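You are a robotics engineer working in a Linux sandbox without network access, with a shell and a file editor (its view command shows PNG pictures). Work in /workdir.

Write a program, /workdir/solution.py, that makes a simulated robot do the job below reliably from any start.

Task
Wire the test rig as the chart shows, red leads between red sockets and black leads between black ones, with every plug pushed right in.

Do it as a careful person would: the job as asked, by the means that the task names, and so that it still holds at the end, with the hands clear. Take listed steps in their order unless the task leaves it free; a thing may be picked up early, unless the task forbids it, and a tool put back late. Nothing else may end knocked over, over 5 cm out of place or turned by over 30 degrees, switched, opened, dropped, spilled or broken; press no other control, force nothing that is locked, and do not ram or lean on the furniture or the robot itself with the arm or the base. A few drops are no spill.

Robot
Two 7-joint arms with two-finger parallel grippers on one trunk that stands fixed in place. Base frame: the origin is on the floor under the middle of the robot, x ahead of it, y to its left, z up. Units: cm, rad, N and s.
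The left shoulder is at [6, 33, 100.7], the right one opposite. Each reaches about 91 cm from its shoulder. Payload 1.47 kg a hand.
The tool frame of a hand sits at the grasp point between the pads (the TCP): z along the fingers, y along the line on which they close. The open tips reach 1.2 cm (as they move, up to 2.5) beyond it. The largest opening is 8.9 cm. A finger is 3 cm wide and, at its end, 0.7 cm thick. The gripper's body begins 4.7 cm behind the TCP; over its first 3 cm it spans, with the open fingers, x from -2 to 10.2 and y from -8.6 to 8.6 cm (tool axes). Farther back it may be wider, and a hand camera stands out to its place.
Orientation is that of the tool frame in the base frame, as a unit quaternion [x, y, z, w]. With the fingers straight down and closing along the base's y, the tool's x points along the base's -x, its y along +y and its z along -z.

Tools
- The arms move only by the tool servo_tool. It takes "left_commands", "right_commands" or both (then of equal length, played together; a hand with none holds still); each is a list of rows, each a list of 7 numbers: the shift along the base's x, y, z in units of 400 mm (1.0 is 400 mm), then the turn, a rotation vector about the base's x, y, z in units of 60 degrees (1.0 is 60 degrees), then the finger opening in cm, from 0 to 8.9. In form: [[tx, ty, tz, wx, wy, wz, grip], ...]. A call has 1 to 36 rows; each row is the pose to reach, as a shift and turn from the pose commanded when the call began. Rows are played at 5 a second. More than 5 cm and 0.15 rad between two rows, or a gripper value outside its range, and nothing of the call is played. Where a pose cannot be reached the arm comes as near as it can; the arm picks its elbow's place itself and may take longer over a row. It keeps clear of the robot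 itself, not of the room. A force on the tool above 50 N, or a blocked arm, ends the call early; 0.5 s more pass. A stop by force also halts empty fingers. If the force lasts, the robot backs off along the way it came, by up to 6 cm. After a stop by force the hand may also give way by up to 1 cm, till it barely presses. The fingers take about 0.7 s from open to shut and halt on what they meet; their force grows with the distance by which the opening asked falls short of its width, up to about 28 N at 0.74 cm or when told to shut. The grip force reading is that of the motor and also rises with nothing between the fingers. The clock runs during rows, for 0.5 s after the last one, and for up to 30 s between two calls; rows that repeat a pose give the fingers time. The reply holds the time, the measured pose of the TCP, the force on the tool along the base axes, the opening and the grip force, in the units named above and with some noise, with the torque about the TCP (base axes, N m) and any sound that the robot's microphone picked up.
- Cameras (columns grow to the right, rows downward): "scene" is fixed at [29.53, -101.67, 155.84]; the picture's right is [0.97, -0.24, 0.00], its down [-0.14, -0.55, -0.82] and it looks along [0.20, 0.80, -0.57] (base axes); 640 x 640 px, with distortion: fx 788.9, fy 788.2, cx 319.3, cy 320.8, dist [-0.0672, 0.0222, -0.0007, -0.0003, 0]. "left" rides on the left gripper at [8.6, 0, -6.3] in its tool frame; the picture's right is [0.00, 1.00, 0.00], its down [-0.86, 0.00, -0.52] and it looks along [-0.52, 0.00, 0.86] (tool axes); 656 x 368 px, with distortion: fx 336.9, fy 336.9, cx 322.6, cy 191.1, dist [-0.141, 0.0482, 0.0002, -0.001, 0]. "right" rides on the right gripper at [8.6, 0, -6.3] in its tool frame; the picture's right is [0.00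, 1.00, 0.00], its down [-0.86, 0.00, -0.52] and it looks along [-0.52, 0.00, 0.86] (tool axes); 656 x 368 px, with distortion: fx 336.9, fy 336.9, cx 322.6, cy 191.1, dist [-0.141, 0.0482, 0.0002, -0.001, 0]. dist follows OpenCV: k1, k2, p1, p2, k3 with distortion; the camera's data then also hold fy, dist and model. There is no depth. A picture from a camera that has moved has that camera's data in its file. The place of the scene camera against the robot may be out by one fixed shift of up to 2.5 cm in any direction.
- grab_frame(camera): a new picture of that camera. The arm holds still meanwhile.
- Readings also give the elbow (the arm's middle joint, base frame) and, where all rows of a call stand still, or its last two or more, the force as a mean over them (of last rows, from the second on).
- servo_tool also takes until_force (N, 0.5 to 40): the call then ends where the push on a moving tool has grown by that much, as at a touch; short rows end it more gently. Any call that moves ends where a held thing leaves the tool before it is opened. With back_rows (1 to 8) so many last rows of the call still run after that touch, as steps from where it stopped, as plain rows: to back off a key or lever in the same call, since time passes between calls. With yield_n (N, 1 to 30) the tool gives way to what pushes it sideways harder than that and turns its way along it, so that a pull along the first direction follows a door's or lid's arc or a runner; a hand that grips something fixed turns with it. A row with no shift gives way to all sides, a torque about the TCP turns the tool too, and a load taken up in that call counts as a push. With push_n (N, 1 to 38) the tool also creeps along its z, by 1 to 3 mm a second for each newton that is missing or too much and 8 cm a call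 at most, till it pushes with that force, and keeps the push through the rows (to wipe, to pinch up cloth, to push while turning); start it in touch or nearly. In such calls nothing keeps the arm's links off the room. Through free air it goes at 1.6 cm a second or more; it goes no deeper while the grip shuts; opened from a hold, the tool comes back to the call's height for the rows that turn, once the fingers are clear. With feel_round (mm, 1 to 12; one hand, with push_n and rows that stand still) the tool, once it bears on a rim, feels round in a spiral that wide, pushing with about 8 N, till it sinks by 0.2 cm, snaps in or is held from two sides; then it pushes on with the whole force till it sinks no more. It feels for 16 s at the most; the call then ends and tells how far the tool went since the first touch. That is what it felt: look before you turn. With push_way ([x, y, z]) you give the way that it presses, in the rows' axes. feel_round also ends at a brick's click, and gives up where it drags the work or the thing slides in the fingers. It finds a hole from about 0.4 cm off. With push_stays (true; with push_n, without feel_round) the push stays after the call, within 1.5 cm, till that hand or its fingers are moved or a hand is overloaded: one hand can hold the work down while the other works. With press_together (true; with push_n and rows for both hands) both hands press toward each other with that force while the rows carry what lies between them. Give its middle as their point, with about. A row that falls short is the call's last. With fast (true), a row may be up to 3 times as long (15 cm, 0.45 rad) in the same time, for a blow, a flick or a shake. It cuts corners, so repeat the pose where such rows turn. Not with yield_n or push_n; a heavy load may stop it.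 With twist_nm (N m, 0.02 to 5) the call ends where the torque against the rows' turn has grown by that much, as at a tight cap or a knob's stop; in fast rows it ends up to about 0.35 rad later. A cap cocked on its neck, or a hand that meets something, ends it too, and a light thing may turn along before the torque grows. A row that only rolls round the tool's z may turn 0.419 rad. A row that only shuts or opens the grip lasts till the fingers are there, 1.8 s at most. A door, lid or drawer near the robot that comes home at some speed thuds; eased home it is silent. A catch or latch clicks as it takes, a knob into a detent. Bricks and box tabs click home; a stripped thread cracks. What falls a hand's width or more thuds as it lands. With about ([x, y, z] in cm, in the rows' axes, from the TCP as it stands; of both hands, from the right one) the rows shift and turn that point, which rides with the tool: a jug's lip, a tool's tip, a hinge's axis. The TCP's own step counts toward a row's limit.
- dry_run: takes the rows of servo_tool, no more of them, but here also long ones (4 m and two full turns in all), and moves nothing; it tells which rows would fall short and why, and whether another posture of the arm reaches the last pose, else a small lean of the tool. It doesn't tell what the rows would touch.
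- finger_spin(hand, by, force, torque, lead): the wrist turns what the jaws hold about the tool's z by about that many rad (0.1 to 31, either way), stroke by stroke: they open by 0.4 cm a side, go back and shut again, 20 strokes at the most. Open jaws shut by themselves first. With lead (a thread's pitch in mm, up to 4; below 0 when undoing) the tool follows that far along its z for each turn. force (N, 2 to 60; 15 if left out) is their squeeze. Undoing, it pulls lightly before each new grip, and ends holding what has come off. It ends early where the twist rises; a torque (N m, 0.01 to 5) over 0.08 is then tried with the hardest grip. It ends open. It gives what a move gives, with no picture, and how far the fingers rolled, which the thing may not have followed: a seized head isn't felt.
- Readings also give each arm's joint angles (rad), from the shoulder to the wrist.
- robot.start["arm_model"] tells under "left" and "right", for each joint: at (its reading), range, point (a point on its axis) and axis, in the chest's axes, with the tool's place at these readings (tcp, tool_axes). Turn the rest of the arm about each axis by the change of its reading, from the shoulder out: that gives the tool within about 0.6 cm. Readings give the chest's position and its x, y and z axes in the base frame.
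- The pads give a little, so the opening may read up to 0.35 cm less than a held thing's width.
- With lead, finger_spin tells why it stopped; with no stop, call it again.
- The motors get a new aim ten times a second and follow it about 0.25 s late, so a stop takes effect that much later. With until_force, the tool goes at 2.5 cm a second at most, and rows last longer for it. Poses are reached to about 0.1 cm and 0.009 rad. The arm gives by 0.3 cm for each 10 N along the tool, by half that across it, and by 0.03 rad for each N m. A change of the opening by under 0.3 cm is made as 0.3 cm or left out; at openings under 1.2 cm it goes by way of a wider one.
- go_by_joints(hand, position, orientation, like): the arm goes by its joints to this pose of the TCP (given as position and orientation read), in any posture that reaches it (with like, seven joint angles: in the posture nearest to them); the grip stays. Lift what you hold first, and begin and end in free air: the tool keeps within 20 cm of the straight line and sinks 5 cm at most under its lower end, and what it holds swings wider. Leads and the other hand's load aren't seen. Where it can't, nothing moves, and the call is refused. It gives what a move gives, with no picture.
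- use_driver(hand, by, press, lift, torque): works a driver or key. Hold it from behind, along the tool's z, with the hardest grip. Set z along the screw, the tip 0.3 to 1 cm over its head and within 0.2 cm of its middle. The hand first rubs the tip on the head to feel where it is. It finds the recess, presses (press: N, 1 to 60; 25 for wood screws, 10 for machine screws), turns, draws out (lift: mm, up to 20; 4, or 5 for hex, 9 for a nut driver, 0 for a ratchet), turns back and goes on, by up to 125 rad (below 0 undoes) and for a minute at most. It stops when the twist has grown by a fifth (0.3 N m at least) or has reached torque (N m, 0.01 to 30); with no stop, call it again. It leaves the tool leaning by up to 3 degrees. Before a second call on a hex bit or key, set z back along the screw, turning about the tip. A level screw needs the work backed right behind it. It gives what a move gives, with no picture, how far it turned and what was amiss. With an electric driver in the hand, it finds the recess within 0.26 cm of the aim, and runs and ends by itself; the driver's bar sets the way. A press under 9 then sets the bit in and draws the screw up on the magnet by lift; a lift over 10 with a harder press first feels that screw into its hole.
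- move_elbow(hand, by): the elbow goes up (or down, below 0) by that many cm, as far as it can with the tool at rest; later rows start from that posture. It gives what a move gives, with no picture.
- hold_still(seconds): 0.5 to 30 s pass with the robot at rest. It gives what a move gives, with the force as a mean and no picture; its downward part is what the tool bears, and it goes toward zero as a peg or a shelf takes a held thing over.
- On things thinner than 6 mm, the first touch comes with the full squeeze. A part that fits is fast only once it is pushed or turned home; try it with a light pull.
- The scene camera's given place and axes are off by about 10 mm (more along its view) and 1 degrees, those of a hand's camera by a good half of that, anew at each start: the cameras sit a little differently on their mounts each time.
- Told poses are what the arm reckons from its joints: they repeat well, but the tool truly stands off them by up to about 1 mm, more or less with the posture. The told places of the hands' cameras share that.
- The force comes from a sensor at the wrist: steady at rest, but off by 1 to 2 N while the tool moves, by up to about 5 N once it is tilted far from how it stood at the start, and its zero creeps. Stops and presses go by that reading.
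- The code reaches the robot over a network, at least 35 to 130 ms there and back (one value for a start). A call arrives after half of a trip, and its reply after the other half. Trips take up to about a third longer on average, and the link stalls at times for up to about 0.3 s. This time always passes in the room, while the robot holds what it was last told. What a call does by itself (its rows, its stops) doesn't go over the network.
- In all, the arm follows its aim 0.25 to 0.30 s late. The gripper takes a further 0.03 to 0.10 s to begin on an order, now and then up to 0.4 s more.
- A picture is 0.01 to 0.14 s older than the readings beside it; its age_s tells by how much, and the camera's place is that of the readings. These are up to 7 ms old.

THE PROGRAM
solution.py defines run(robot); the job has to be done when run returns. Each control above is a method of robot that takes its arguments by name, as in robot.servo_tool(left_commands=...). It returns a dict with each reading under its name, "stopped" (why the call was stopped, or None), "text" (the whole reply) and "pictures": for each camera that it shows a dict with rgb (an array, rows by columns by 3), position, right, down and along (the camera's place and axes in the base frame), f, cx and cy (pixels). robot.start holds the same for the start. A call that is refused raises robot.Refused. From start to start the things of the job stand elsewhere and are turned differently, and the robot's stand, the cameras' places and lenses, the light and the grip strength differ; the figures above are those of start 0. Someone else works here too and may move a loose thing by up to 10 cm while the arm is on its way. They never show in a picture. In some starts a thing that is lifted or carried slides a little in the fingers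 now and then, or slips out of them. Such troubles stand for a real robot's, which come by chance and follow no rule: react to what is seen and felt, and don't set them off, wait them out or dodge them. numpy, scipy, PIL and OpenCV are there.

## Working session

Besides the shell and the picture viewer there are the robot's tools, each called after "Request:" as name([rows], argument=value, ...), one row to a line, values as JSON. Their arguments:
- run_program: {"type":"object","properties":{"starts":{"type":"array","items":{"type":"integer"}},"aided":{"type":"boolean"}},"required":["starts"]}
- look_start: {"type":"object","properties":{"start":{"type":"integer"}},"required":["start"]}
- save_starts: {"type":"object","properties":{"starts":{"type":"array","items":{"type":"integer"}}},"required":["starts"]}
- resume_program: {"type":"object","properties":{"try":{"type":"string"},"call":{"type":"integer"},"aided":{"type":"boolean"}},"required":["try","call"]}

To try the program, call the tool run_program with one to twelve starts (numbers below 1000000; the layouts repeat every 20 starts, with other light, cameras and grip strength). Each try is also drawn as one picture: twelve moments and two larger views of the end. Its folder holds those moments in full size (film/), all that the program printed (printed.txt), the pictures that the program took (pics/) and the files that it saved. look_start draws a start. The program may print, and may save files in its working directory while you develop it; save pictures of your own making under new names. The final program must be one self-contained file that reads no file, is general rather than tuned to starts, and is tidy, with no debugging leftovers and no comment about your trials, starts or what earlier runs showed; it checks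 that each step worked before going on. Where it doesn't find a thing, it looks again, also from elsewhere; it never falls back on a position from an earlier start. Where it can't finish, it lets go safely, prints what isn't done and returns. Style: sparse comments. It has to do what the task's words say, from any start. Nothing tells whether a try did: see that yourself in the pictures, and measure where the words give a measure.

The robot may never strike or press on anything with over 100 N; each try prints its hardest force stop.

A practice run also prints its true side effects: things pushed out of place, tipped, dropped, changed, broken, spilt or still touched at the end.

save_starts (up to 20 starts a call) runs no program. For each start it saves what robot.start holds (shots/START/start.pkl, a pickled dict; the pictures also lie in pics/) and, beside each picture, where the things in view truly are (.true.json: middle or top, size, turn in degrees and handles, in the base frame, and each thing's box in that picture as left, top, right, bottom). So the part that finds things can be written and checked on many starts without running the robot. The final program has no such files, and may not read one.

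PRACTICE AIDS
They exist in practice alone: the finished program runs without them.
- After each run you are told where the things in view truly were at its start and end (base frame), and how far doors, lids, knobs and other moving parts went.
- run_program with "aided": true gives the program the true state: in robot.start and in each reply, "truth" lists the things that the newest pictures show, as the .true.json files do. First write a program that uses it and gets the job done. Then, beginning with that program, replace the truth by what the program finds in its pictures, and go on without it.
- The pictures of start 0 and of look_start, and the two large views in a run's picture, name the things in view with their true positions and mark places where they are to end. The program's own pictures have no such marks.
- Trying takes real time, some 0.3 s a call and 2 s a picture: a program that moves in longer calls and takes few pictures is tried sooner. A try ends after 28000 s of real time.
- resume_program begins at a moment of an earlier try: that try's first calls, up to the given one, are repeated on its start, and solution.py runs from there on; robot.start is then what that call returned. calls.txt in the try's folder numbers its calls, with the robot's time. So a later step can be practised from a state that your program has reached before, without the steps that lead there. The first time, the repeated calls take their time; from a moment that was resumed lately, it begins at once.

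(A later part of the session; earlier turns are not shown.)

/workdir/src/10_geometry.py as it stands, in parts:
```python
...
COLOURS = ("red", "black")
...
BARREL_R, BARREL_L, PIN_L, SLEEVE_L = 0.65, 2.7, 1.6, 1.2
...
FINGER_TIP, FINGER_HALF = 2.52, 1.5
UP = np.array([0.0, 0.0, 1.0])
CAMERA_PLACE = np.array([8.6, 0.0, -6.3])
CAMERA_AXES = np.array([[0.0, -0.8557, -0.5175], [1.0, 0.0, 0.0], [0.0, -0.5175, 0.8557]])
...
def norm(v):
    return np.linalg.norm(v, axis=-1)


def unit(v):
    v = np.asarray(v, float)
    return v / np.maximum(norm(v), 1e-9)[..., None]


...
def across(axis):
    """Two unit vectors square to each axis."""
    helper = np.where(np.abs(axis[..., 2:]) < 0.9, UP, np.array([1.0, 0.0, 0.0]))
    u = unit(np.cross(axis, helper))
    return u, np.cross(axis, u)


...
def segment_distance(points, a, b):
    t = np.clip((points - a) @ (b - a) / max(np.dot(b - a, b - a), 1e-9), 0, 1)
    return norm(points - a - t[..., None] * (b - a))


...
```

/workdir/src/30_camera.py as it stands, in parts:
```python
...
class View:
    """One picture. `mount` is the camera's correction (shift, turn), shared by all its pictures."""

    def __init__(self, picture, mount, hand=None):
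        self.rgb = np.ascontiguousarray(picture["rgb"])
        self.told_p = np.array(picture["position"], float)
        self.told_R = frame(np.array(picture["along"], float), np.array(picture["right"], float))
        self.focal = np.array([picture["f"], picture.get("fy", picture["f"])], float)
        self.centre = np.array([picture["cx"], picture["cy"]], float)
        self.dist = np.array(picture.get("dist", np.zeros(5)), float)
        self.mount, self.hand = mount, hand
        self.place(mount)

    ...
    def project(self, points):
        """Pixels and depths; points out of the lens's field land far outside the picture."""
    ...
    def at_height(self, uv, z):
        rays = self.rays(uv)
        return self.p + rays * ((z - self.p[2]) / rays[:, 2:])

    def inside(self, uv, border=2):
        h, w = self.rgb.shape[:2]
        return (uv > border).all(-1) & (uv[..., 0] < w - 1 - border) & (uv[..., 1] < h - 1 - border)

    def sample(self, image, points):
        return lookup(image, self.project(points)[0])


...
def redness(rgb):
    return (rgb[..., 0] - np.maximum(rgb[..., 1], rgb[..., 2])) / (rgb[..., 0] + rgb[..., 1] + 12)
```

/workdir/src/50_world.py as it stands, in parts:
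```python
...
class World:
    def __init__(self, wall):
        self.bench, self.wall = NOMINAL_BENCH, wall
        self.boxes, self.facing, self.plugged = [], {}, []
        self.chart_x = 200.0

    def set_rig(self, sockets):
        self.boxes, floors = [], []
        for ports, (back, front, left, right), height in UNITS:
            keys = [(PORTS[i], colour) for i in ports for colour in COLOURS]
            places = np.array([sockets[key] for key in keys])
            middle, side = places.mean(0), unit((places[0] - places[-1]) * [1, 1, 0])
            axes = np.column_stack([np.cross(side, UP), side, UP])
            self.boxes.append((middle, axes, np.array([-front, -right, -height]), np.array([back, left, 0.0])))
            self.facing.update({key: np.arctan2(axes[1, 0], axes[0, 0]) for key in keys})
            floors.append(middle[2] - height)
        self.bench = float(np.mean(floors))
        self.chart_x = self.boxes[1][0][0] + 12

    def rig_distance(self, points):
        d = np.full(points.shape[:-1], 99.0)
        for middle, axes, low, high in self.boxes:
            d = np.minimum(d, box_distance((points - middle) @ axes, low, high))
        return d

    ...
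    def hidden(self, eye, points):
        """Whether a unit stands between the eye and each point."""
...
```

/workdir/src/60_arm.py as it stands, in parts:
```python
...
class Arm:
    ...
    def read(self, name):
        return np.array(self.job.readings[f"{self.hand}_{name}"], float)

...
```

View /workdir/v/a.png

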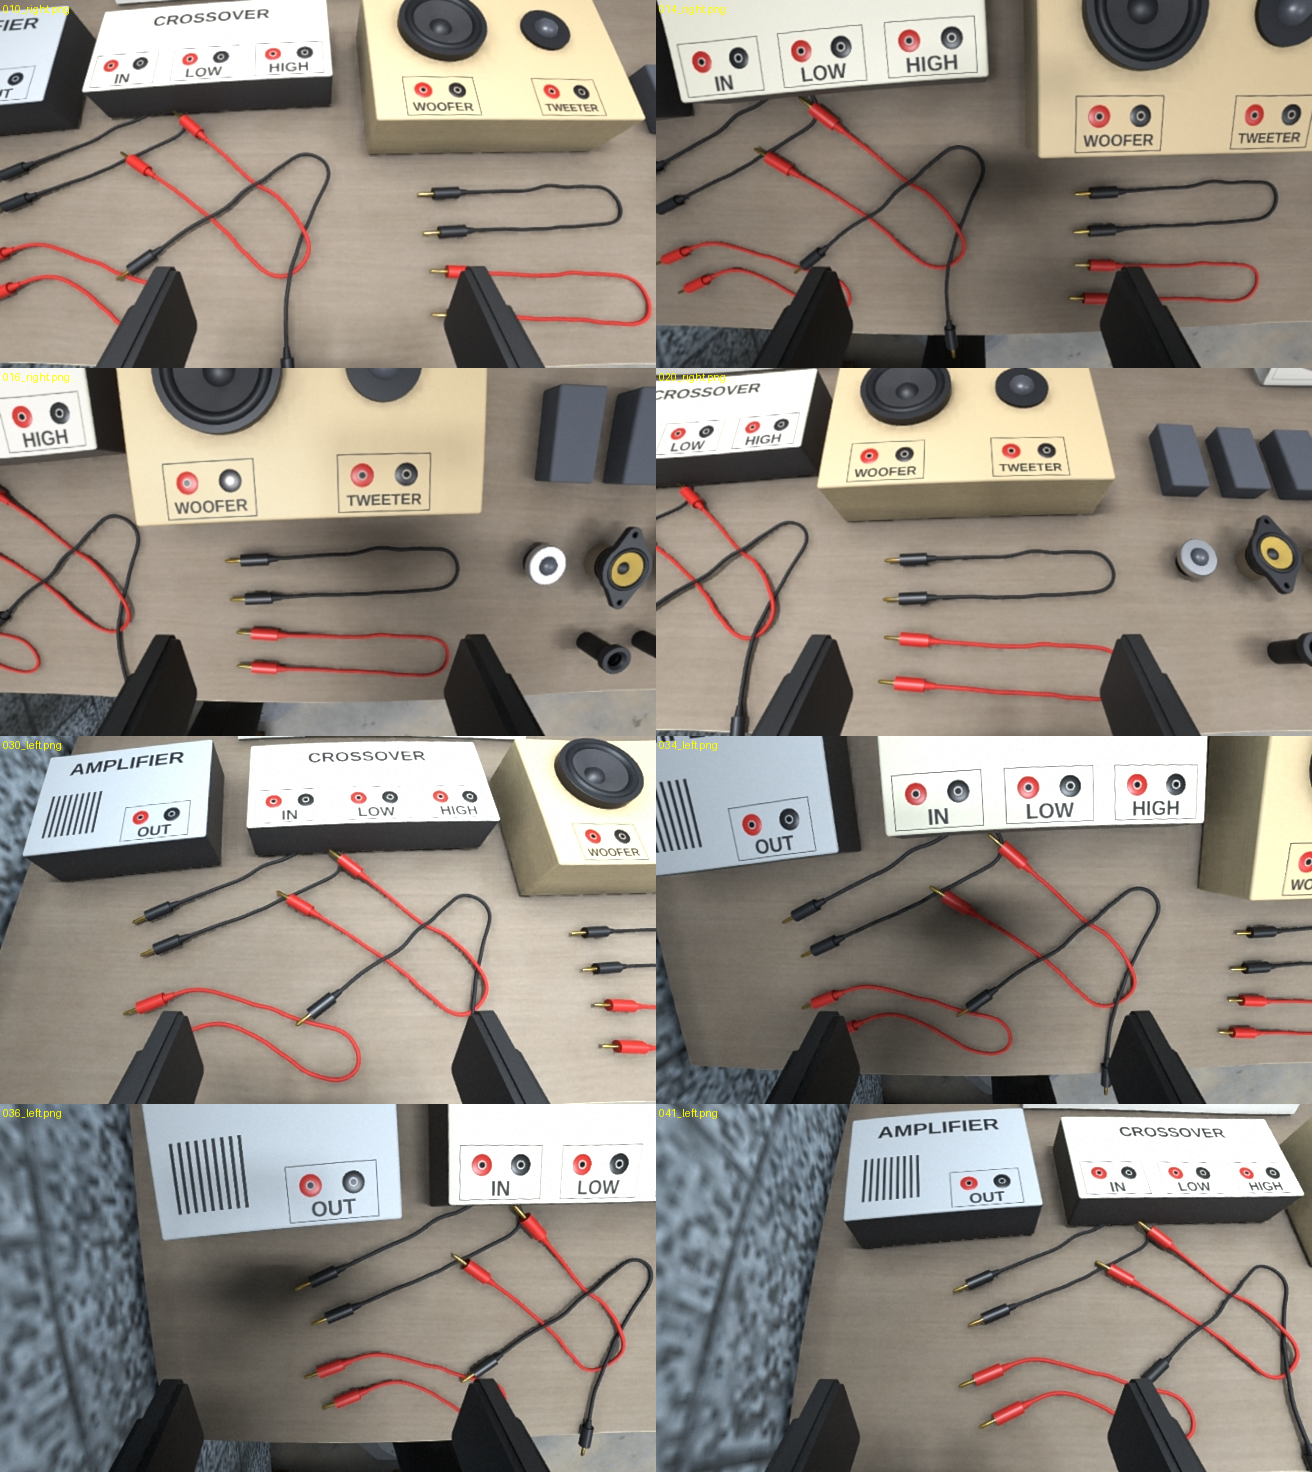

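```bash
cd /workdir; cat > src/55_leads.py <<'EOF'
# ---------------------------------------------------------------- plugs and leads

LEAD_LENGTH = (33.0, 48.0)


class Plug:
    def __init__(self, colour, centre, axis, score=1.0, socket=None):
        self.colour, self.centre, self.axis, self.score, self.socket = colour, centre, axis, score, socket
        self.mate, self.cord = None, np.zeros((0, 3))

    @property
    def tail(self):
        return self.centre - self.axis * (BARREL_L / 2 + SLEEVE_L)

    @property
    def tip(self):
        return self.centre + self.axis * (BARREL_L / 2 + PIN_L)


def disc(radius):
    size = 2 * int(round(radius)) + 1
    return cv2.getStructuringElement(cv2.MORPH_ELLIPSE, (size, size))


def finger_mask(view, opening):
    """The pixels that the camera's own fingers may cover."""
    mask = np.zeros(view.rgb.shape[:2], np.uint8)
    tip = FINGER_TIP - 1.3 * (opening / 8.9) ** 3
    for side in (-1, 1):
        corners = np.array([[x, side * (opening / 2 + y), z] for x in (-1.9, 0, 1.9)
                            for z, thick in ((tip + 0.5, 1.1), (tip - 2, 1.6), (tip - 5, 3.0)) for y in (-0.4, thick)])
        uv = view.project((corners - CAMERA_PLACE) @ CAMERA_AXES @ view.told_R.T + view.told_p)[0]
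        cv2.fillConvexPoly(mask, cv2.convexHull(uv[uv[:, 0] > -900].astype(np.int32)), 1)
    return mask


def add_maps(view, world):
    """How red, black and golden each pixel is, and where each colour could be told at all."""
    if hasattr(view, "cord_map"):
        return
    rgb = cv2.GaussianBlur(view.rgb.astype(np.float32), (0, 0), 0.7)
    scale = view.scale = view.focal[0] * abs(view.R[2, 2]) ** 0.5 / (view.p[2] - world.bench - 1)
    tint = redness(rgb)
    red = np.clip((tint - np.clip(np.median(tint), 0, 0.12) - 0.08) / 0.24, 0, 1)
    level = np.log(rgb.max(-1) + 10)
    around = cv2.morphologyEx(cv2.GaussianBlur(level, (0, 0), 1), cv2.MORPH_CLOSE, disc(1.5 * scale))
    not_red = 1 - np.clip(2 * red, 0, 1)
    black = np.clip((around - level - 0.15) / 0.6, 0, 1) * not_red
    matt = cv2.morphologyEx(level, cv2.MORPH_OPEN, disc(max(1, 0.17 * scale)))
    solid = np.clip((around - matt - 0.2) / 0.45, 0, 1) * not_red
    yellow = (rgb[..., 1] - rgb[..., 2]) / (rgb[..., 1] + rgb[..., 2] + 16)
    gold = np.clip((yellow - cv2.morphologyEx(yellow, cv2.MORPH_OPEN, disc(0.6 * scale)) - 0.03) / 0.12, 0, 1)
    free = 1 - finger_mask(view, view.opening).astype(np.float32)
    lit = np.clip((around - np.percentile(around, 60) + 1.15) / 0.3, 0, 1).astype(np.float32)
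    lit = cv2.erode(lit, disc(0.15 * scale))
    view.cord_map = {"red": cv2.GaussianBlur(red, (0, 0), 0.09 * scale),
                     "black": cv2.GaussianBlur(black, (0, 0), 0.09 * scale)}
    view.plug_map = {"red": cv2.GaussianBlur(np.clip(1.3 * red, 0, 1), (0, 0), 0.07 * scale),
                     "black": cv2.GaussianBlur(solid, (0, 0), 0.07 * scale)}
    view.thick_map = {c: cv2.GaussianBlur(view.plug_map[c], (0, 0), 0.45 * scale) for c in COLOURS}
    view.gold_map = cv2.GaussianBlur(gold * not_red, (0, 0), 0.08 * scale)
    view.open_map = {"red": free, "black": free * np.maximum(lit, np.clip(2 * black, 0, 1))}


def visibility(view, world, colour, points):
    return view.sample(view.open_map[colour], points) * ~world.hidden(view.p, points)


def plug_fit(view, colour, centres, axes, band):
    """How well plugs at these poses explain the picture, about 1 at best."""
    ray = unit(centres - view.p)
    slant = np.abs((ray * axes).sum(-1, keepdims=True))
    side = unit(np.cross(ray, axes))
    along = np.cross(side, ray)
    upright = np.sqrt(1 - np.minimum(slant, 1) ** 2)
    half = BARREL_L / 2 * upright
    end = half + 0.75 * BARREL_R * slant
    one = np.ones_like(half)

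    def mean(image, u, w):
        return view.sample(image, centres[:, None] + u[..., None] * along[:, None]
                           + (w * one)[..., None] * side[:, None]).mean(1)

    image = view.plug_map[colour]
    flank_u, flank_w = half * np.repeat([-0.85, -0.4, 0, 0.4, 0.85], 2), np.tile([-1, 1], 5)
    flanks = mean(image, flank_u, flank_w * (BARREL_R - band)) - mean(image, flank_u, flank_w * (BARREL_R + band))
    nose_w, back_w = np.array([-0.4, 0.4]), np.array([-0.5, 0.5])
    nose = mean(image, np.tile(end - band, 2), nose_w) - mean(image, np.tile(end + band, 2), nose_w * 1.15)
    back = mean(image, np.tile(band - end, 2), back_w) - mean(image, np.tile(-end - band, 2), back_w * 1.2)
    sleeve = mean(image, -half - upright * np.array([0.5, 1.0, 1.5]), np.zeros(3))
    pin_u = half + upright * np.array([0.5, 0.8, 1.1, 1.4])
    pin = mean(view.gold_map, pin_u, np.zeros(4)) - 0.4 * mean(image, pin_u, np.zeros(4))
    return 0.45 * flanks + 0.15 * nose + 0.1 * back + 0.12 * sleeve + 0.25 * pin


def fit_plug(views, world, colour, centre, axis=None, reach=0.5):
    """The plug that best explains the views near a place; None if too few of them see it."""
    ring = centre + np.r_[np.zeros((1, 3)), 1.2 * np.eye(3)[:2], -1.2 * np.eye(3)[:2]]
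    weights = np.array([visibility(view, world, colour, ring).mean() ** 2 * view.scale ** 0.5 for view in views])
    order = [i for i in np.argsort(-weights)[:5] if weights[i] > 0.3 * views[i].scale ** 0.5]
    if len(order) < 2:
        return None
    random = np.random.default_rng(1)

    def score(C, A, band):
        fits = np.array([plug_fit(views[i], colour, C, A, band) for i in order])
        sunk = np.maximum(world.bench + 0.5 - C[:, 2] + 1.2 * np.abs(A[:, 2]), 0)
        return weights[order] @ fits / weights[order].sum() - 0.3 * sunk - 0.02 * np.abs(A[:, 2])

    count = 700
    C = centre + random.normal(size=(count, 3)) * reach * [0.6, 0.6, 0.5]
    A = unit(random.normal(size=(count, 3)) * [1, 1, 0.6] if axis is None
             else axis + 0.25 * random.normal(size=(count, 3)))
    for spread, band in ((0.3, 0.3), (0.22, 0.28), (0.16, 0.25), (0.12, 0.22), (0.08, 0.2), (0.05, 0.2), (0.035, 0.2)):
        best = np.argsort(-score(C, A, band))[:24 if spread > 0.1 else 10]
        pick = np.r_[best, random.choice(best, 240)]
        noise = random.normal(size=(2, len(pick), 3)) * (np.arange(len(pick)) >= len(best))[:, None]
        C, A = C[pick] + spread * noise[0], unit(A[pick] + 0.7 * spread * noise[1])
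    scores = score(C, A, 0.2)
    best = np.argsort(-scores)[:20]
    best = best[A[best] @ A[best[0]] > 0.9]
    return Plug(colour, C[best].mean(0), unit(A[best].mean(0)), float(scores.max()))


def find_plugs(views, world, sockets, colour):
    """Loose plugs of one colour, the clearest first."""
    row = np.array(list(sockets.values()))
    heights = world.bench + np.arange(0.6, 16, 0.3)
    seeds = []
    for view in views:
        add_maps(view, world)
    for view in views:
        thick = view.thick_map[colour] * view.open_map[colour]
        peaks = np.argwhere((thick > 0.52) & (thick == ndimage.maximum_filter(thick, int(1.5 * view.scale))))
        if not len(peaks):
            continue
        rays = view.rays(peaks[:, ::-1])
        rays = rays[rays[:, 2] < -0.4]
        points = view.p + rays[:, None] * ((heights - view.p[2]) / rays[:, 2:])[..., None]
        others = [v for v in views if v is not view]
        seen = np.array([visibility(v, world, colour, points) for v in others])
        value = np.array([v.sample(v.thick_map[colour], points) for v in others])
        agree = (seen * value).sum(0) / (seen.sum(0) + 0.25) - 0.004 * (heights - world.bench)
        agree[(world.rig_distance(points) < 0.35) | (points[..., 1] > world.wall - 1)
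              | (points[..., 0] > world.chart_x - 2) | (points[..., 1] < row[:, 1].min() - 16)] = 0
        seeds += [(agree[i].max(), points[i, agree[i].argmax()]) for i in range(len(points))]
    tried, plugs = [], []
    for strength, place in sorted(seeds, key=lambda seed: -seed[0]):
        near_socket = (norm((row - place)[:, :2]) < 1.1) & (place[2] - row[:, 2] < 0.5)
        seated = any(segment_distance(place, s, s + 3.5 * UP) < 1.3 for s in world.plugged)
        if strength < 0.42 or near_socket.any() or seated or any(norm(place - p) < 1.1 for p in tried):
            continue
        tried.append(place)
        plug = fit_plug(views, world, colour, place)
        if plug and plug.score > 0.4 and not any(norm(plug.centre - s - 1.4 * UP) < 1.3 for s in world.plugged):
            plugs.append(plug)
    kept = []
    for plug in sorted(plugs, key=lambda p: -p.score):
        if all(segment_distance(plug.centre, k.tail, k.tip) > 1.05 for k in kept):
            kept.append(plug)
    return kept


def trace(views, world, start, ends, width=160):
    """Follow the cord from a plug. Returns the best (score, path) to each end reached, and the best open path."""
    step, colour = 0.8, start.colour
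    cone = np.array([(0, 0)] + [(a, b + a * 9) for a in (0.11, 0.25, 0.45)
                                for b in np.arange(8) * np.pi / 4])
    bend, spin = cone.T
    paths, heads, totals = start.tail[None, None], -start.axis[None], np.zeros(1)
    arrivals, open_best = {}, (-np.inf, None)
    for n in range(1, int(LEAD_LENGTH[1] / step) + 1):
        u, v = across(heads)
        ways = (heads[:, None] * np.cos(bend)[:, None] + np.sin(bend)[:, None]
                * (u[:, None] * np.cos(spin)[:, None] + v[:, None] * np.sin(spin)[:, None]))
        points = paths[:, -1, None] + step * ways
        seen = np.array([visibility(view, world, colour, points) for view in views])
        value = np.array([view.sample(view.cord_map[colour], points) for view in views])
        gain = ((seen * value).sum(0) + 0.1) / (seen.sum(0) + 0.3) - 0.45
        buried = np.maximum(0.12 - np.minimum(points[..., 2] - world.bench + 3 * (points[..., 0] < world.front),
                                              world.rig_distance(points)), 0)
        score = totals[:, None] + gain - 1.6 * bend ** 2 - 2 * buried
        order = np.argsort(-score.ravel())[:8 * width]
        parent, child = np.divmod(order, len(cone))
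        points, ways, score = points[parent, child], ways[parent, child], score[parent, child]
        if n > 4:
            earlier = paths[parent, :-3]
            gaps = norm(earlier - points[:, None])
            nearest = gaps.argmin(1)
            tangent = unit(paths[parent, nearest + 1] - paths[parent, nearest])
            score = score - 0.9 * (gaps.min(1) < 0.55) * (np.abs((tangent * ways).sum(1)) > 0.85)
        order = np.argsort(-score)
        cells = np.c_[np.round(points[order] / [0.25, 0.25, 0.35]), np.round(ways[order] * 2.5)]
        order = order[np.sort(np.unique(cells, axis=0, return_index=True)[1])]
        # No one place may fill the beam, or a fork's other branch is lost.
        zone = np.unique(np.round(points[order] / 2.0), axis=0, return_inverse=True)[1].ravel()
        rank = np.array([np.cumsum(zone == z) * (zone == z) for z in range(zone.max() + 1)]).sum(0)
        order = order[rank <= 28][:width]
        paths = np.concatenate([paths[parent[order]], points[order, None]], 1)
        heads, totals = ways[order], score[order]
        if totals[0] > open_best[0]:
            open_best = (totals[0], paths[0])
        if n * step >= LEAD_LENGTH[0]:
            for end in ends:
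                miss = norm(paths[:, -1] - end.tail)
                fit = np.where((miss < 1.1) & (heads @ end.axis > 0.5), totals / n - 0.02 * miss, -np.inf)
                if fit.max() > arrivals.get(end, (-np.inf,))[0]:
                    arrivals[end] = (float(fit.max()), paths[fit.argmax()])
    return arrivals, open_best[1]


EOF
python3 - <<'EOF'
import re
p='/workdir/src/30_camera.py'; s=open(p).read()
s=s.replace('def __init__(self, picture, mount, hand=None):','def __init__(self, picture, mount, hand, opening):').replace('self.mount, self.hand = mount, hand','self.mount, self.hand, self.opening = mount, hand, opening')
open(p,'w').write(s)
p='/workdir/src/50_world.py'; s=open(p).read()
s=s.replace('self.chart_x = 200.0','self.chart_x, self.front = 200.0, 0.0').replace('self.chart_x = self.boxes[1][0][0] + 12','self.chart_x, self.front = self.boxes[1][0][0] + 12, self.boxes[1][0][0] - 21')
s=s.replace('6.5),','6.4),').replace('5.5),','5.8),').replace('8.0))','7.8))')
open(p,'w').write(s)
EOF
cat > dev/off.py <<'EOF'
import glob,pickle,time,json,sys,os
for f in sorted(glob.glob('/workdir/src/*.py')): exec(compile(open(f).read(),f,'exec'))
np.set_printoptions(precision=2,suppress=True,linewidth=200)
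def load(path):
    d=json.load(open(path.replace('.png','.json')))
    d['rgb']=cv2.imread(path)[:,:,::-1].copy()
    return d
def loadrun(run):
    st=pickle.load(open(f'{run}/state.pkl','rb'))
    w=World(st.get('wall',st['sockets']['OUT','red'][1]+18)); w.set_rig(st['sockets'])
    return st,w
def mkview(f,st,opening=8.9):
    h='left' if 'left' in os.path.basename(f) else 'right'
    v=View(load(f),st['mounts'][h],h,opening); v.name=os.path.basename(f); return v
def draw(v,plugs=(),paths=(),w=None):
    im=v.rgb.copy()
    P=lambda x:np.clip(v.project(np.array(x))[0],-2000,2000).round().astype(np.int32)
    for k,p in enumerate(paths):
        if p is not None and len(p):
            uv=P(p); uv=uv[uv[:,0]>-900]
            if len(uv): cv2.polylines(im,[uv],False,[(0,255,255),(0,255,0),(255,0,255),(255,255,0),(80,120,255),(255,160,0)][k%6],1)
    for p in plugs:
        a=P([p.centre-p.axis*1.35,p.centre+p.axis*1.35,p.tip])
        if (a>-900).all():
            cv2.line(im,tuple(a[0]),tuple(a[1]),(0,255,0),1); cv2.circle(im,tuple(a[2]),3,(0,0,255),1)
            cv2.putText(im,'%.2f'%p.score,tuple(a[2]+4),0,0.35,(255,255,255))
    if w:
        for m,ax,lo,hi in w.boxes:
            for z in (0,lo[2]):
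                uv=P(m+np.array([[lo[0],lo[1],z],[hi[0],lo[1],z],[hi[0],hi[1],z],[lo[0],hi[1],z]])@ax.T)
                for q in uv: cv2.circle(im,tuple(q),2,(0,255,255),-1)
    cv2.putText(im,getattr(v,'name',''),(3,12),0,0.4,(255,255,0))
    return im
def save(ims,out,cols=2):
    ims=list(ims)
    while len(ims)%cols: ims.append(ims[0]*0)
    cv2.imwrite(out,np.vstack([np.hstack(ims[i:i+cols]) for i in range(0,len(ims),cols)])[:,:,::-1])
EOF
cat > /tmp/a.py <<'EOF'
exec(open('dev/off.py').read())
for run in ('runs/004_start0','runs/004_start1','runs/004_start7'):
    st,w=loadrun(run)
    views=[mkview(f,st) for f in sorted(glob.glob(run+'/pics/*.png')) if 'scene' not in f]
    allp=[];paths=[]
    for c in COLOURS:
        t=time.time(); pl=find_plugs(views,w,st['sockets'],c); print(run,c,time.time()-t)
        for i,p in enumerate(pl):
            t=time.time()
            arr,op=trace(views,w,p,[e for e in pl if e is not p])
            print(' ',i,p.centre+p.axis*0.2,p.axis,round(p.score,2),{pl.index(e):(round(s,2),round(0.8*(len(q)-1),1)) for e,(s,q) in arr.items()},round(time.time()-t,1))
            paths.append(max(arr.values(),key=lambda x:x[0])[1] if arr else op)
        allp+=pl
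    if run.endswith('t0'):
        save([draw(v,allp,paths,w) for v in views[2:6]+views[7:9]],'v/a.png')
        v=views[3]; save([(np.dstack([v.plug_map['red'],v.plug_map['black'],v.gold_map])*255).astype(np.uint8) for v in views[2:4]]+[(np.dstack([v.cord_map['red'],v.cord_map['black'],1-v.open_map['black']])*255).astype(np.uint8) for v in views[2:4]],'v/b.png')
EOF
python3 /tmp/a.py
```

```text
runs/004_start0 red 3.8394246101379395
  0 [60.9  14.7  74.87] [ 0.53  0.85 -0.01] 0.94 {2: (0.39, 40.0)} 2.2
  1 [ 45.16 -19.34  74.79] [0.06 1.   0.  ] 0.93 {5: (0.36, 39.2)} 3.0
  2 [65.64  9.2  75.16] [0.63 0.77 0.08] 0.92 {0: (0.38, 39.2)} 2.7
  3 [46.27 27.66 74.84] [-0.42  0.91  0.02] 0.92 {4: (0.38, 40.0)} 2.7
  4 [49.96 29.56 74.87] [-0.38  0.92  0.  ] 0.92 {3: (0.37, 40.0)} 2.7
  5 [ 49.36 -19.61  74.81] [0.06 1.   0.02] 0.91 {1: (0.36, 39.2)} 2.3
  6 [ 64.95 -15.39  82.63] [-0.64  0.19  0.74] 0.41 {} 2.6
runs/004_start0 black 6.655366897583008
  0 [56.16 28.74 74.73] [-0.4   0.92  0.01] 0.91 {} 2.3
  1 [ 57.67 -18.97  74.68] [-0.05  1.    0.  ] 0.9 {2: (0.34, 40.0)} 2.0
  2 [ 53.48 -19.19  74.71] [-0.05  1.    0.03] 0.89 {1: (0.34, 40.0)} 1.9
  3 [49.92 12.41 74.72] [-0.62  0.79  0.03] 0.86 {6: (0.35, 40.0)} 1.9
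  4 [59.97 30.36 74.71] [-0.42  0.9   0.03] 0.82 {} 2.4
  5 [ 46.87 -44.89  88.77] [ 0.07 -0.91 -0.42] 0.59 {} 2.1
  6 [39.96 -3.01 74.77] [-0.99 -0.09  0.06] 0.57 {3: (0.36, 40.0)} 1.8
  7 [ 67.19 -48.49  74.79] [-1.   -0.02 -0.02] 0.56 {} 2.9
  8 [ 73.8  -48.57  74.71] [ 1.   -0.01 -0.01] 0.54 {} 2.2
  9 [ 52.39 -42.98  90.54] [-0.45  0.49  0.75] 0.51 {} 2.4
  10 [ 61.23 -44.88  87.48] [-0.24 -0.61 -0.76] 0.47 {} 2.4
  11 [ 61.06 -41.9   84.67] [-0.21 -0.58 -0.79] 0.46 {} 2.1
  12 [ 65.95 -31.9   82.56] [-0.29  0.59  0.75] 0.45 {} 2.4
  13 [ 65.38 -18.8   82.2 ] [ 0.65 -0.36 -0.66] 0.43 {} 3.3
  14 [ 54.72 -45.36  88.21] [-0.03 -0.19 -0.98] 0.42 {} 2.5
  15 [68.2  27.28 81.07] [-0.53 -0.53  0.67] 0.4 {} 2.3
runs/004_start1 red 1.9936037063598633
  0 [49.61 10.41 74.75] [0.09 1.   0.02] 0.95 {2: (0.39, 40.0)} 1.8
  1 [34.33 52.67 75.18] [-0.2   0.98  0.02] 0.94 {5: (0.35, 40.0)} 1.5
  2 [45.43 10.78 74.74] [0.09 1.   0.02] 0.94 {0: (0.39, 40.0)} 1.9
  3 [ 38.79 -12.04  74.78] [0.03 1.   0.02] 0.93 {4: (0.39, 40.0)} 2.1
  4 [ 34.58 -11.96  74.81] [ 0.03  1.   -0.01] 0.9 {3: (0.39, 39.2)} 1.7
  5 [38.47 53.76 74.83] [-0.19  0.98  0.  ] 0.9 {1: (0.34, 40.0)} 1.9
runs/004_start1 black 6.793858289718628
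  0 [35.21 16.04 74.65] [ 0.56  0.83 -0.  ] 0.89 {} 2.3
  1 [38.67 13.65 74.66] [ 0.56  0.83 -0.01] 0.88 {} 2.4
  2 [47.55 38.78 74.69] [0.21 0.98 0.03] 0.84 {3: (0.34, 40.0)} 1.8
  3 [43.22 39.78 74.66] [0.19 0.98 0.02] 0.83 {2: (0.35, 40.0)} 1.6
  4 [42.82 -8.91 74.65] [-0.12  0.99  0.05] 0.82 {5: (0.36, 40.0)} 2.3
  5 [46.99 -8.44 74.6 ] [-0.13  0.99  0.02] 0.79 {4: (0.36, 39.2)} 1.8
  6 [ 47.34 -38.78  77.14] [0.01 0.72 0.69] 0.47 {} 2.1
  7 [51.31 54.73 80.16] [ 0.25  0.68 -0.69] 0.47 {} 2.8
  8 [29.36 51.29 76.96] [-0.1  -0.52  0.85] 0.46 {} 2.5
  9 [ 62.88 -37.78  76.09] [0.99 0.1  0.08] 0.46 {} 1.9
  10 [58.79 54.88 80.57] [ 0.16  0.68 -0.72] 0.46 {} 2.2
  11 [ 57.09 -38.48  74.62] [-1.   -0.03 -0.02] 0.44 {} 2.8
  12 [49.53 57.41 77.13] [-0.11 -0.61  0.78] 0.44 {} 2.0
  13 [55.53 54.78 79.53] [ 0.24  0.44 -0.86] 0.42 {} 2.2
  14 [ 50.69 -37.68  88.36] [0.47 0.52 0.71] 0.41 {} 2.4
  15 [55.29  2.33 79.11] [-0.98 -0.11  0.14] 0.41 {} 2.0
  16 [ 62.56 -22.24  82.06] [ 0.25 -0.97 -0.06] 0.41 {} 2.4
  17 [ 50.18 -35.35  84.11] [ 0.61  0.21 -0.76] 0.4 {} 2.7
runs/004_start7 red 2.3422930240631104
  0 [ 30.02 -19.02  74.81] [ 0.    1.   -0.03] 0.94 {1: (0.39, 40.0)} 1.5
  1 [ 25.88 -19.94  74.87] [-0.16  0.99 -0.03] 0.93 {0: (0.38, 39.2)} 1.3
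  2 [34.17 12.11 74.77] [ 0.06  1.   -0.01] 0.92 {4: (0.42, 40.0)} 1.3
  3 [25.51 37.18 74.88] [-0.33  0.95  0.01] 0.91 {5: (0.38, 39.2)} 1.4
  4 [38.36 11.91 74.79] [ 0.06  1.   -0.  ] 0.91 {2: (0.42, 40.0)} 1.3
  5 [29.48 38.54 74.85] [-0.33  0.95  0.01] 0.81 {3: (0.39, 39.2)} 1.4
  6 [ 45.18 -28.06  81.69] [ 0.3  -0.59 -0.75] 0.43 {} 2.3
runs/004_start7 black 11.8080894947052
  0 [24.71  2.55 74.66] [ 0.33  0.94 -0.  ] 0.91 {} 1.8
  1 [28.7   1.15 74.69] [0.33 0.94 0.03] 0.91 {} 1.6
  2 [ 37.47 -20.16  74.69] [-0.05  1.    0.01] 0.88 {3: (0.34, 40.0)} 1.7
  3 [ 33.22 -20.53  74.65] [0.01 1.   0.  ] 0.88 {2: (0.35, 40.0)} 1.6
  4 [38.03 37.91 74.74] [-0.25  0.97  0.03] 0.84 {} 2.1
  5 [33.97 36.95 74.65] [-0.24  0.97  0.03] 0.83 {} 2.0
  6 [ 44.62 -39.04  89.7 ] [ 0.06 -0.74 -0.67] 0.54 {} 2.4
  7 [23.98  4.66 81.85] [0.22 0.86 0.47] 0.51 {} 1.7
  8 [25.52 21.06 84.14] [0.41 0.61 0.68] 0.46 {} 1.9
  9 [ 46.91 -48.07  75.59] [-0.58 -0.46 -0.67] 0.46 {} 2.6
  10 [ 50.82 -31.47  82.27] [-0.02 -1.   -0.02] 0.45 {} 2.4
  11 [ 52.4  -29.06  82.3 ] [ 0.93  0.37 -0.01] 0.44 {} 2.2
  12 [ 20.05 -37.75  78.25] [ 0.14 -0.99  0.08] 0.44 {} 2.4
  13 [28.09 33.61 88.94] [-0.41  0.6  -0.69] 0.43 {} 2.6
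  14 [ 44.22 -30.6   82.78] [-0.3   0.58  0.76] 0.43 {} 1.7
  15 [44.22 -4.6  79.99] [ 0.69 -0.08 -0.72] 0.42 {} 1.7
  16 [ 47.27 -18.18  81.49] [ 0.62 -0.45 -0.65] 0.41 {} 1.7
  17 [26.15  3.93 86.5 ] [-0.03 -0.99 -0.1 ] 0.41 {} 2.0
  18 [ 52.65 -47.26  76.62] [ 1.    0.07 -0.  ] 0.41 {} 1.6
  19 [ 24.3  -32.41  84.02] [-0.44 -0.72 -0.54] 0.41 {} 1.7
  20 [21.97  5.45 80.79] [0.1  0.99 0.05] 0.41 {} 1.7
  21 [43.72  4.45 80.07] [ 0.94 -0.17 -0.28] 0.4 {4: (0.24, 33.6)} 1.6
  22 [40.38 42.38 86.03] [-0.4  -0.49  0.77] 0.4 {} 1.7
  23 [19.44 14.35 76.77] [0.04 0.   1.  ] 0.4 {} 1.6
```

View /workdir/v/a.png

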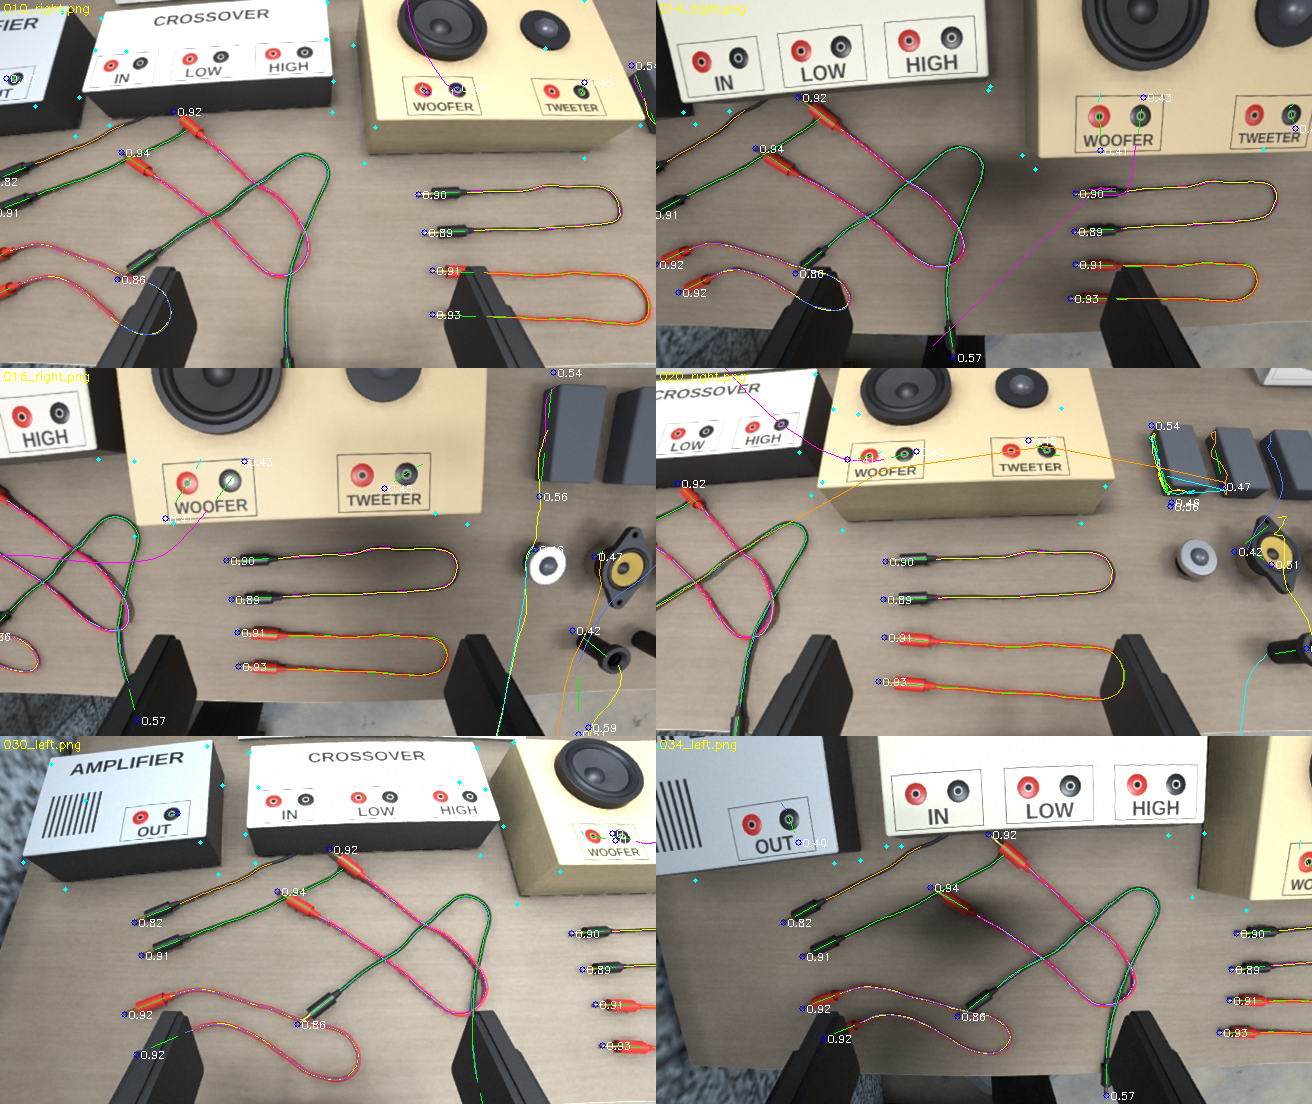

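View /workdir/v/b.png

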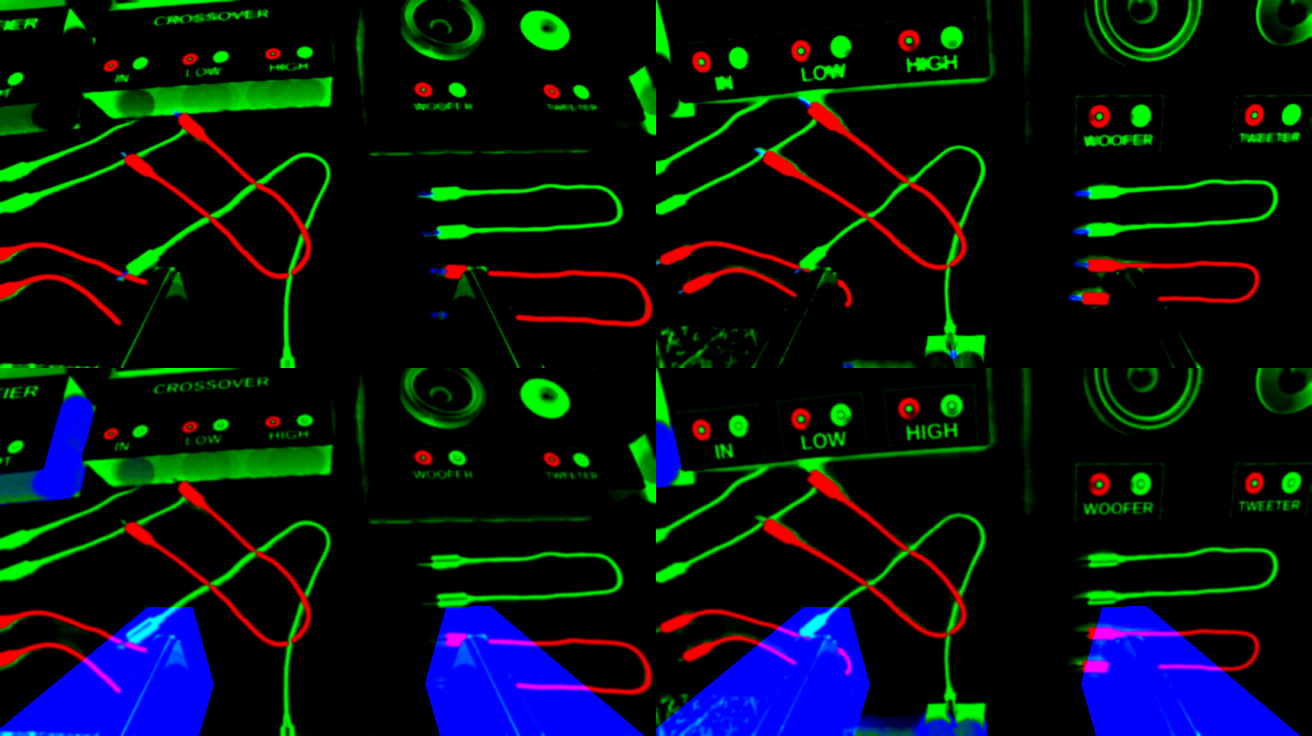

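```bash
cd /workdir; cat > /tmp/a.py <<'EOF'
exec(open('dev/off.py').read())
run='runs/004_start1'
st,w=loadrun(run)
views=[mkview(f,st) for f in sorted(glob.glob(run+'/pics/*.png')) if 'scene' not in f]
ims=[]
for m,ax,lo,hi in w.boxes:
    xs=np.arange(16,-6,-0.05); ys=np.arange(16,-16,-0.05)
    X,Y=np.meshgrid(xs,ys,indexing='ij'); G=m+np.stack([X,Y,0*X],-1)@ax.T
    v=max(views,key=lambda v:v.inside(v.project(G)[0]).mean()+0.001*(v.p[0]))
    im=v.sample(v.rgb,G).copy()
    for x in range(-6,16): cv2.line(im,(0,int((16-x)*20)),(640 if x%5==0 else 8,int((16-x)*20)),(0,255,0) if x else (0,0,255))
    for y in range(-16,16): cv2.line(im,(int((16-y)*20),0),(int((16-y)*20),440 if y%5==0 else 8),(0,255,0) if y else (0,0,255))
    ims.append(im)
P='runs/003_start2/pics/'
v=View(load('runs/002_start2/pics/012_right.png'),np.zeros(6),'right',3)
c=v.at_height((322,840-736),74.65)[0]; t=v.at_height((376,854-736),74.65)[0]; a=unit(t-c); n=np.cross(UP,a)
X,Y=np.meshgrid(np.arange(2.75,-2.75,-1/80),np.arange(-4,4,1/80),indexing='ij'); im=v.sample(v.rgb,c+X[...,None]*n+Y[...,None]*a).copy()
for y in range(8): cv2.line(im,(y*80,0),(y*80,440),(0,255,0))
ims.append(im[:440,:640]); print(c)
save(ims,'v/a.png')
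EOF
python3 /tmp/a.py
```

```text
[ 43.56 -19.07  74.65]
```

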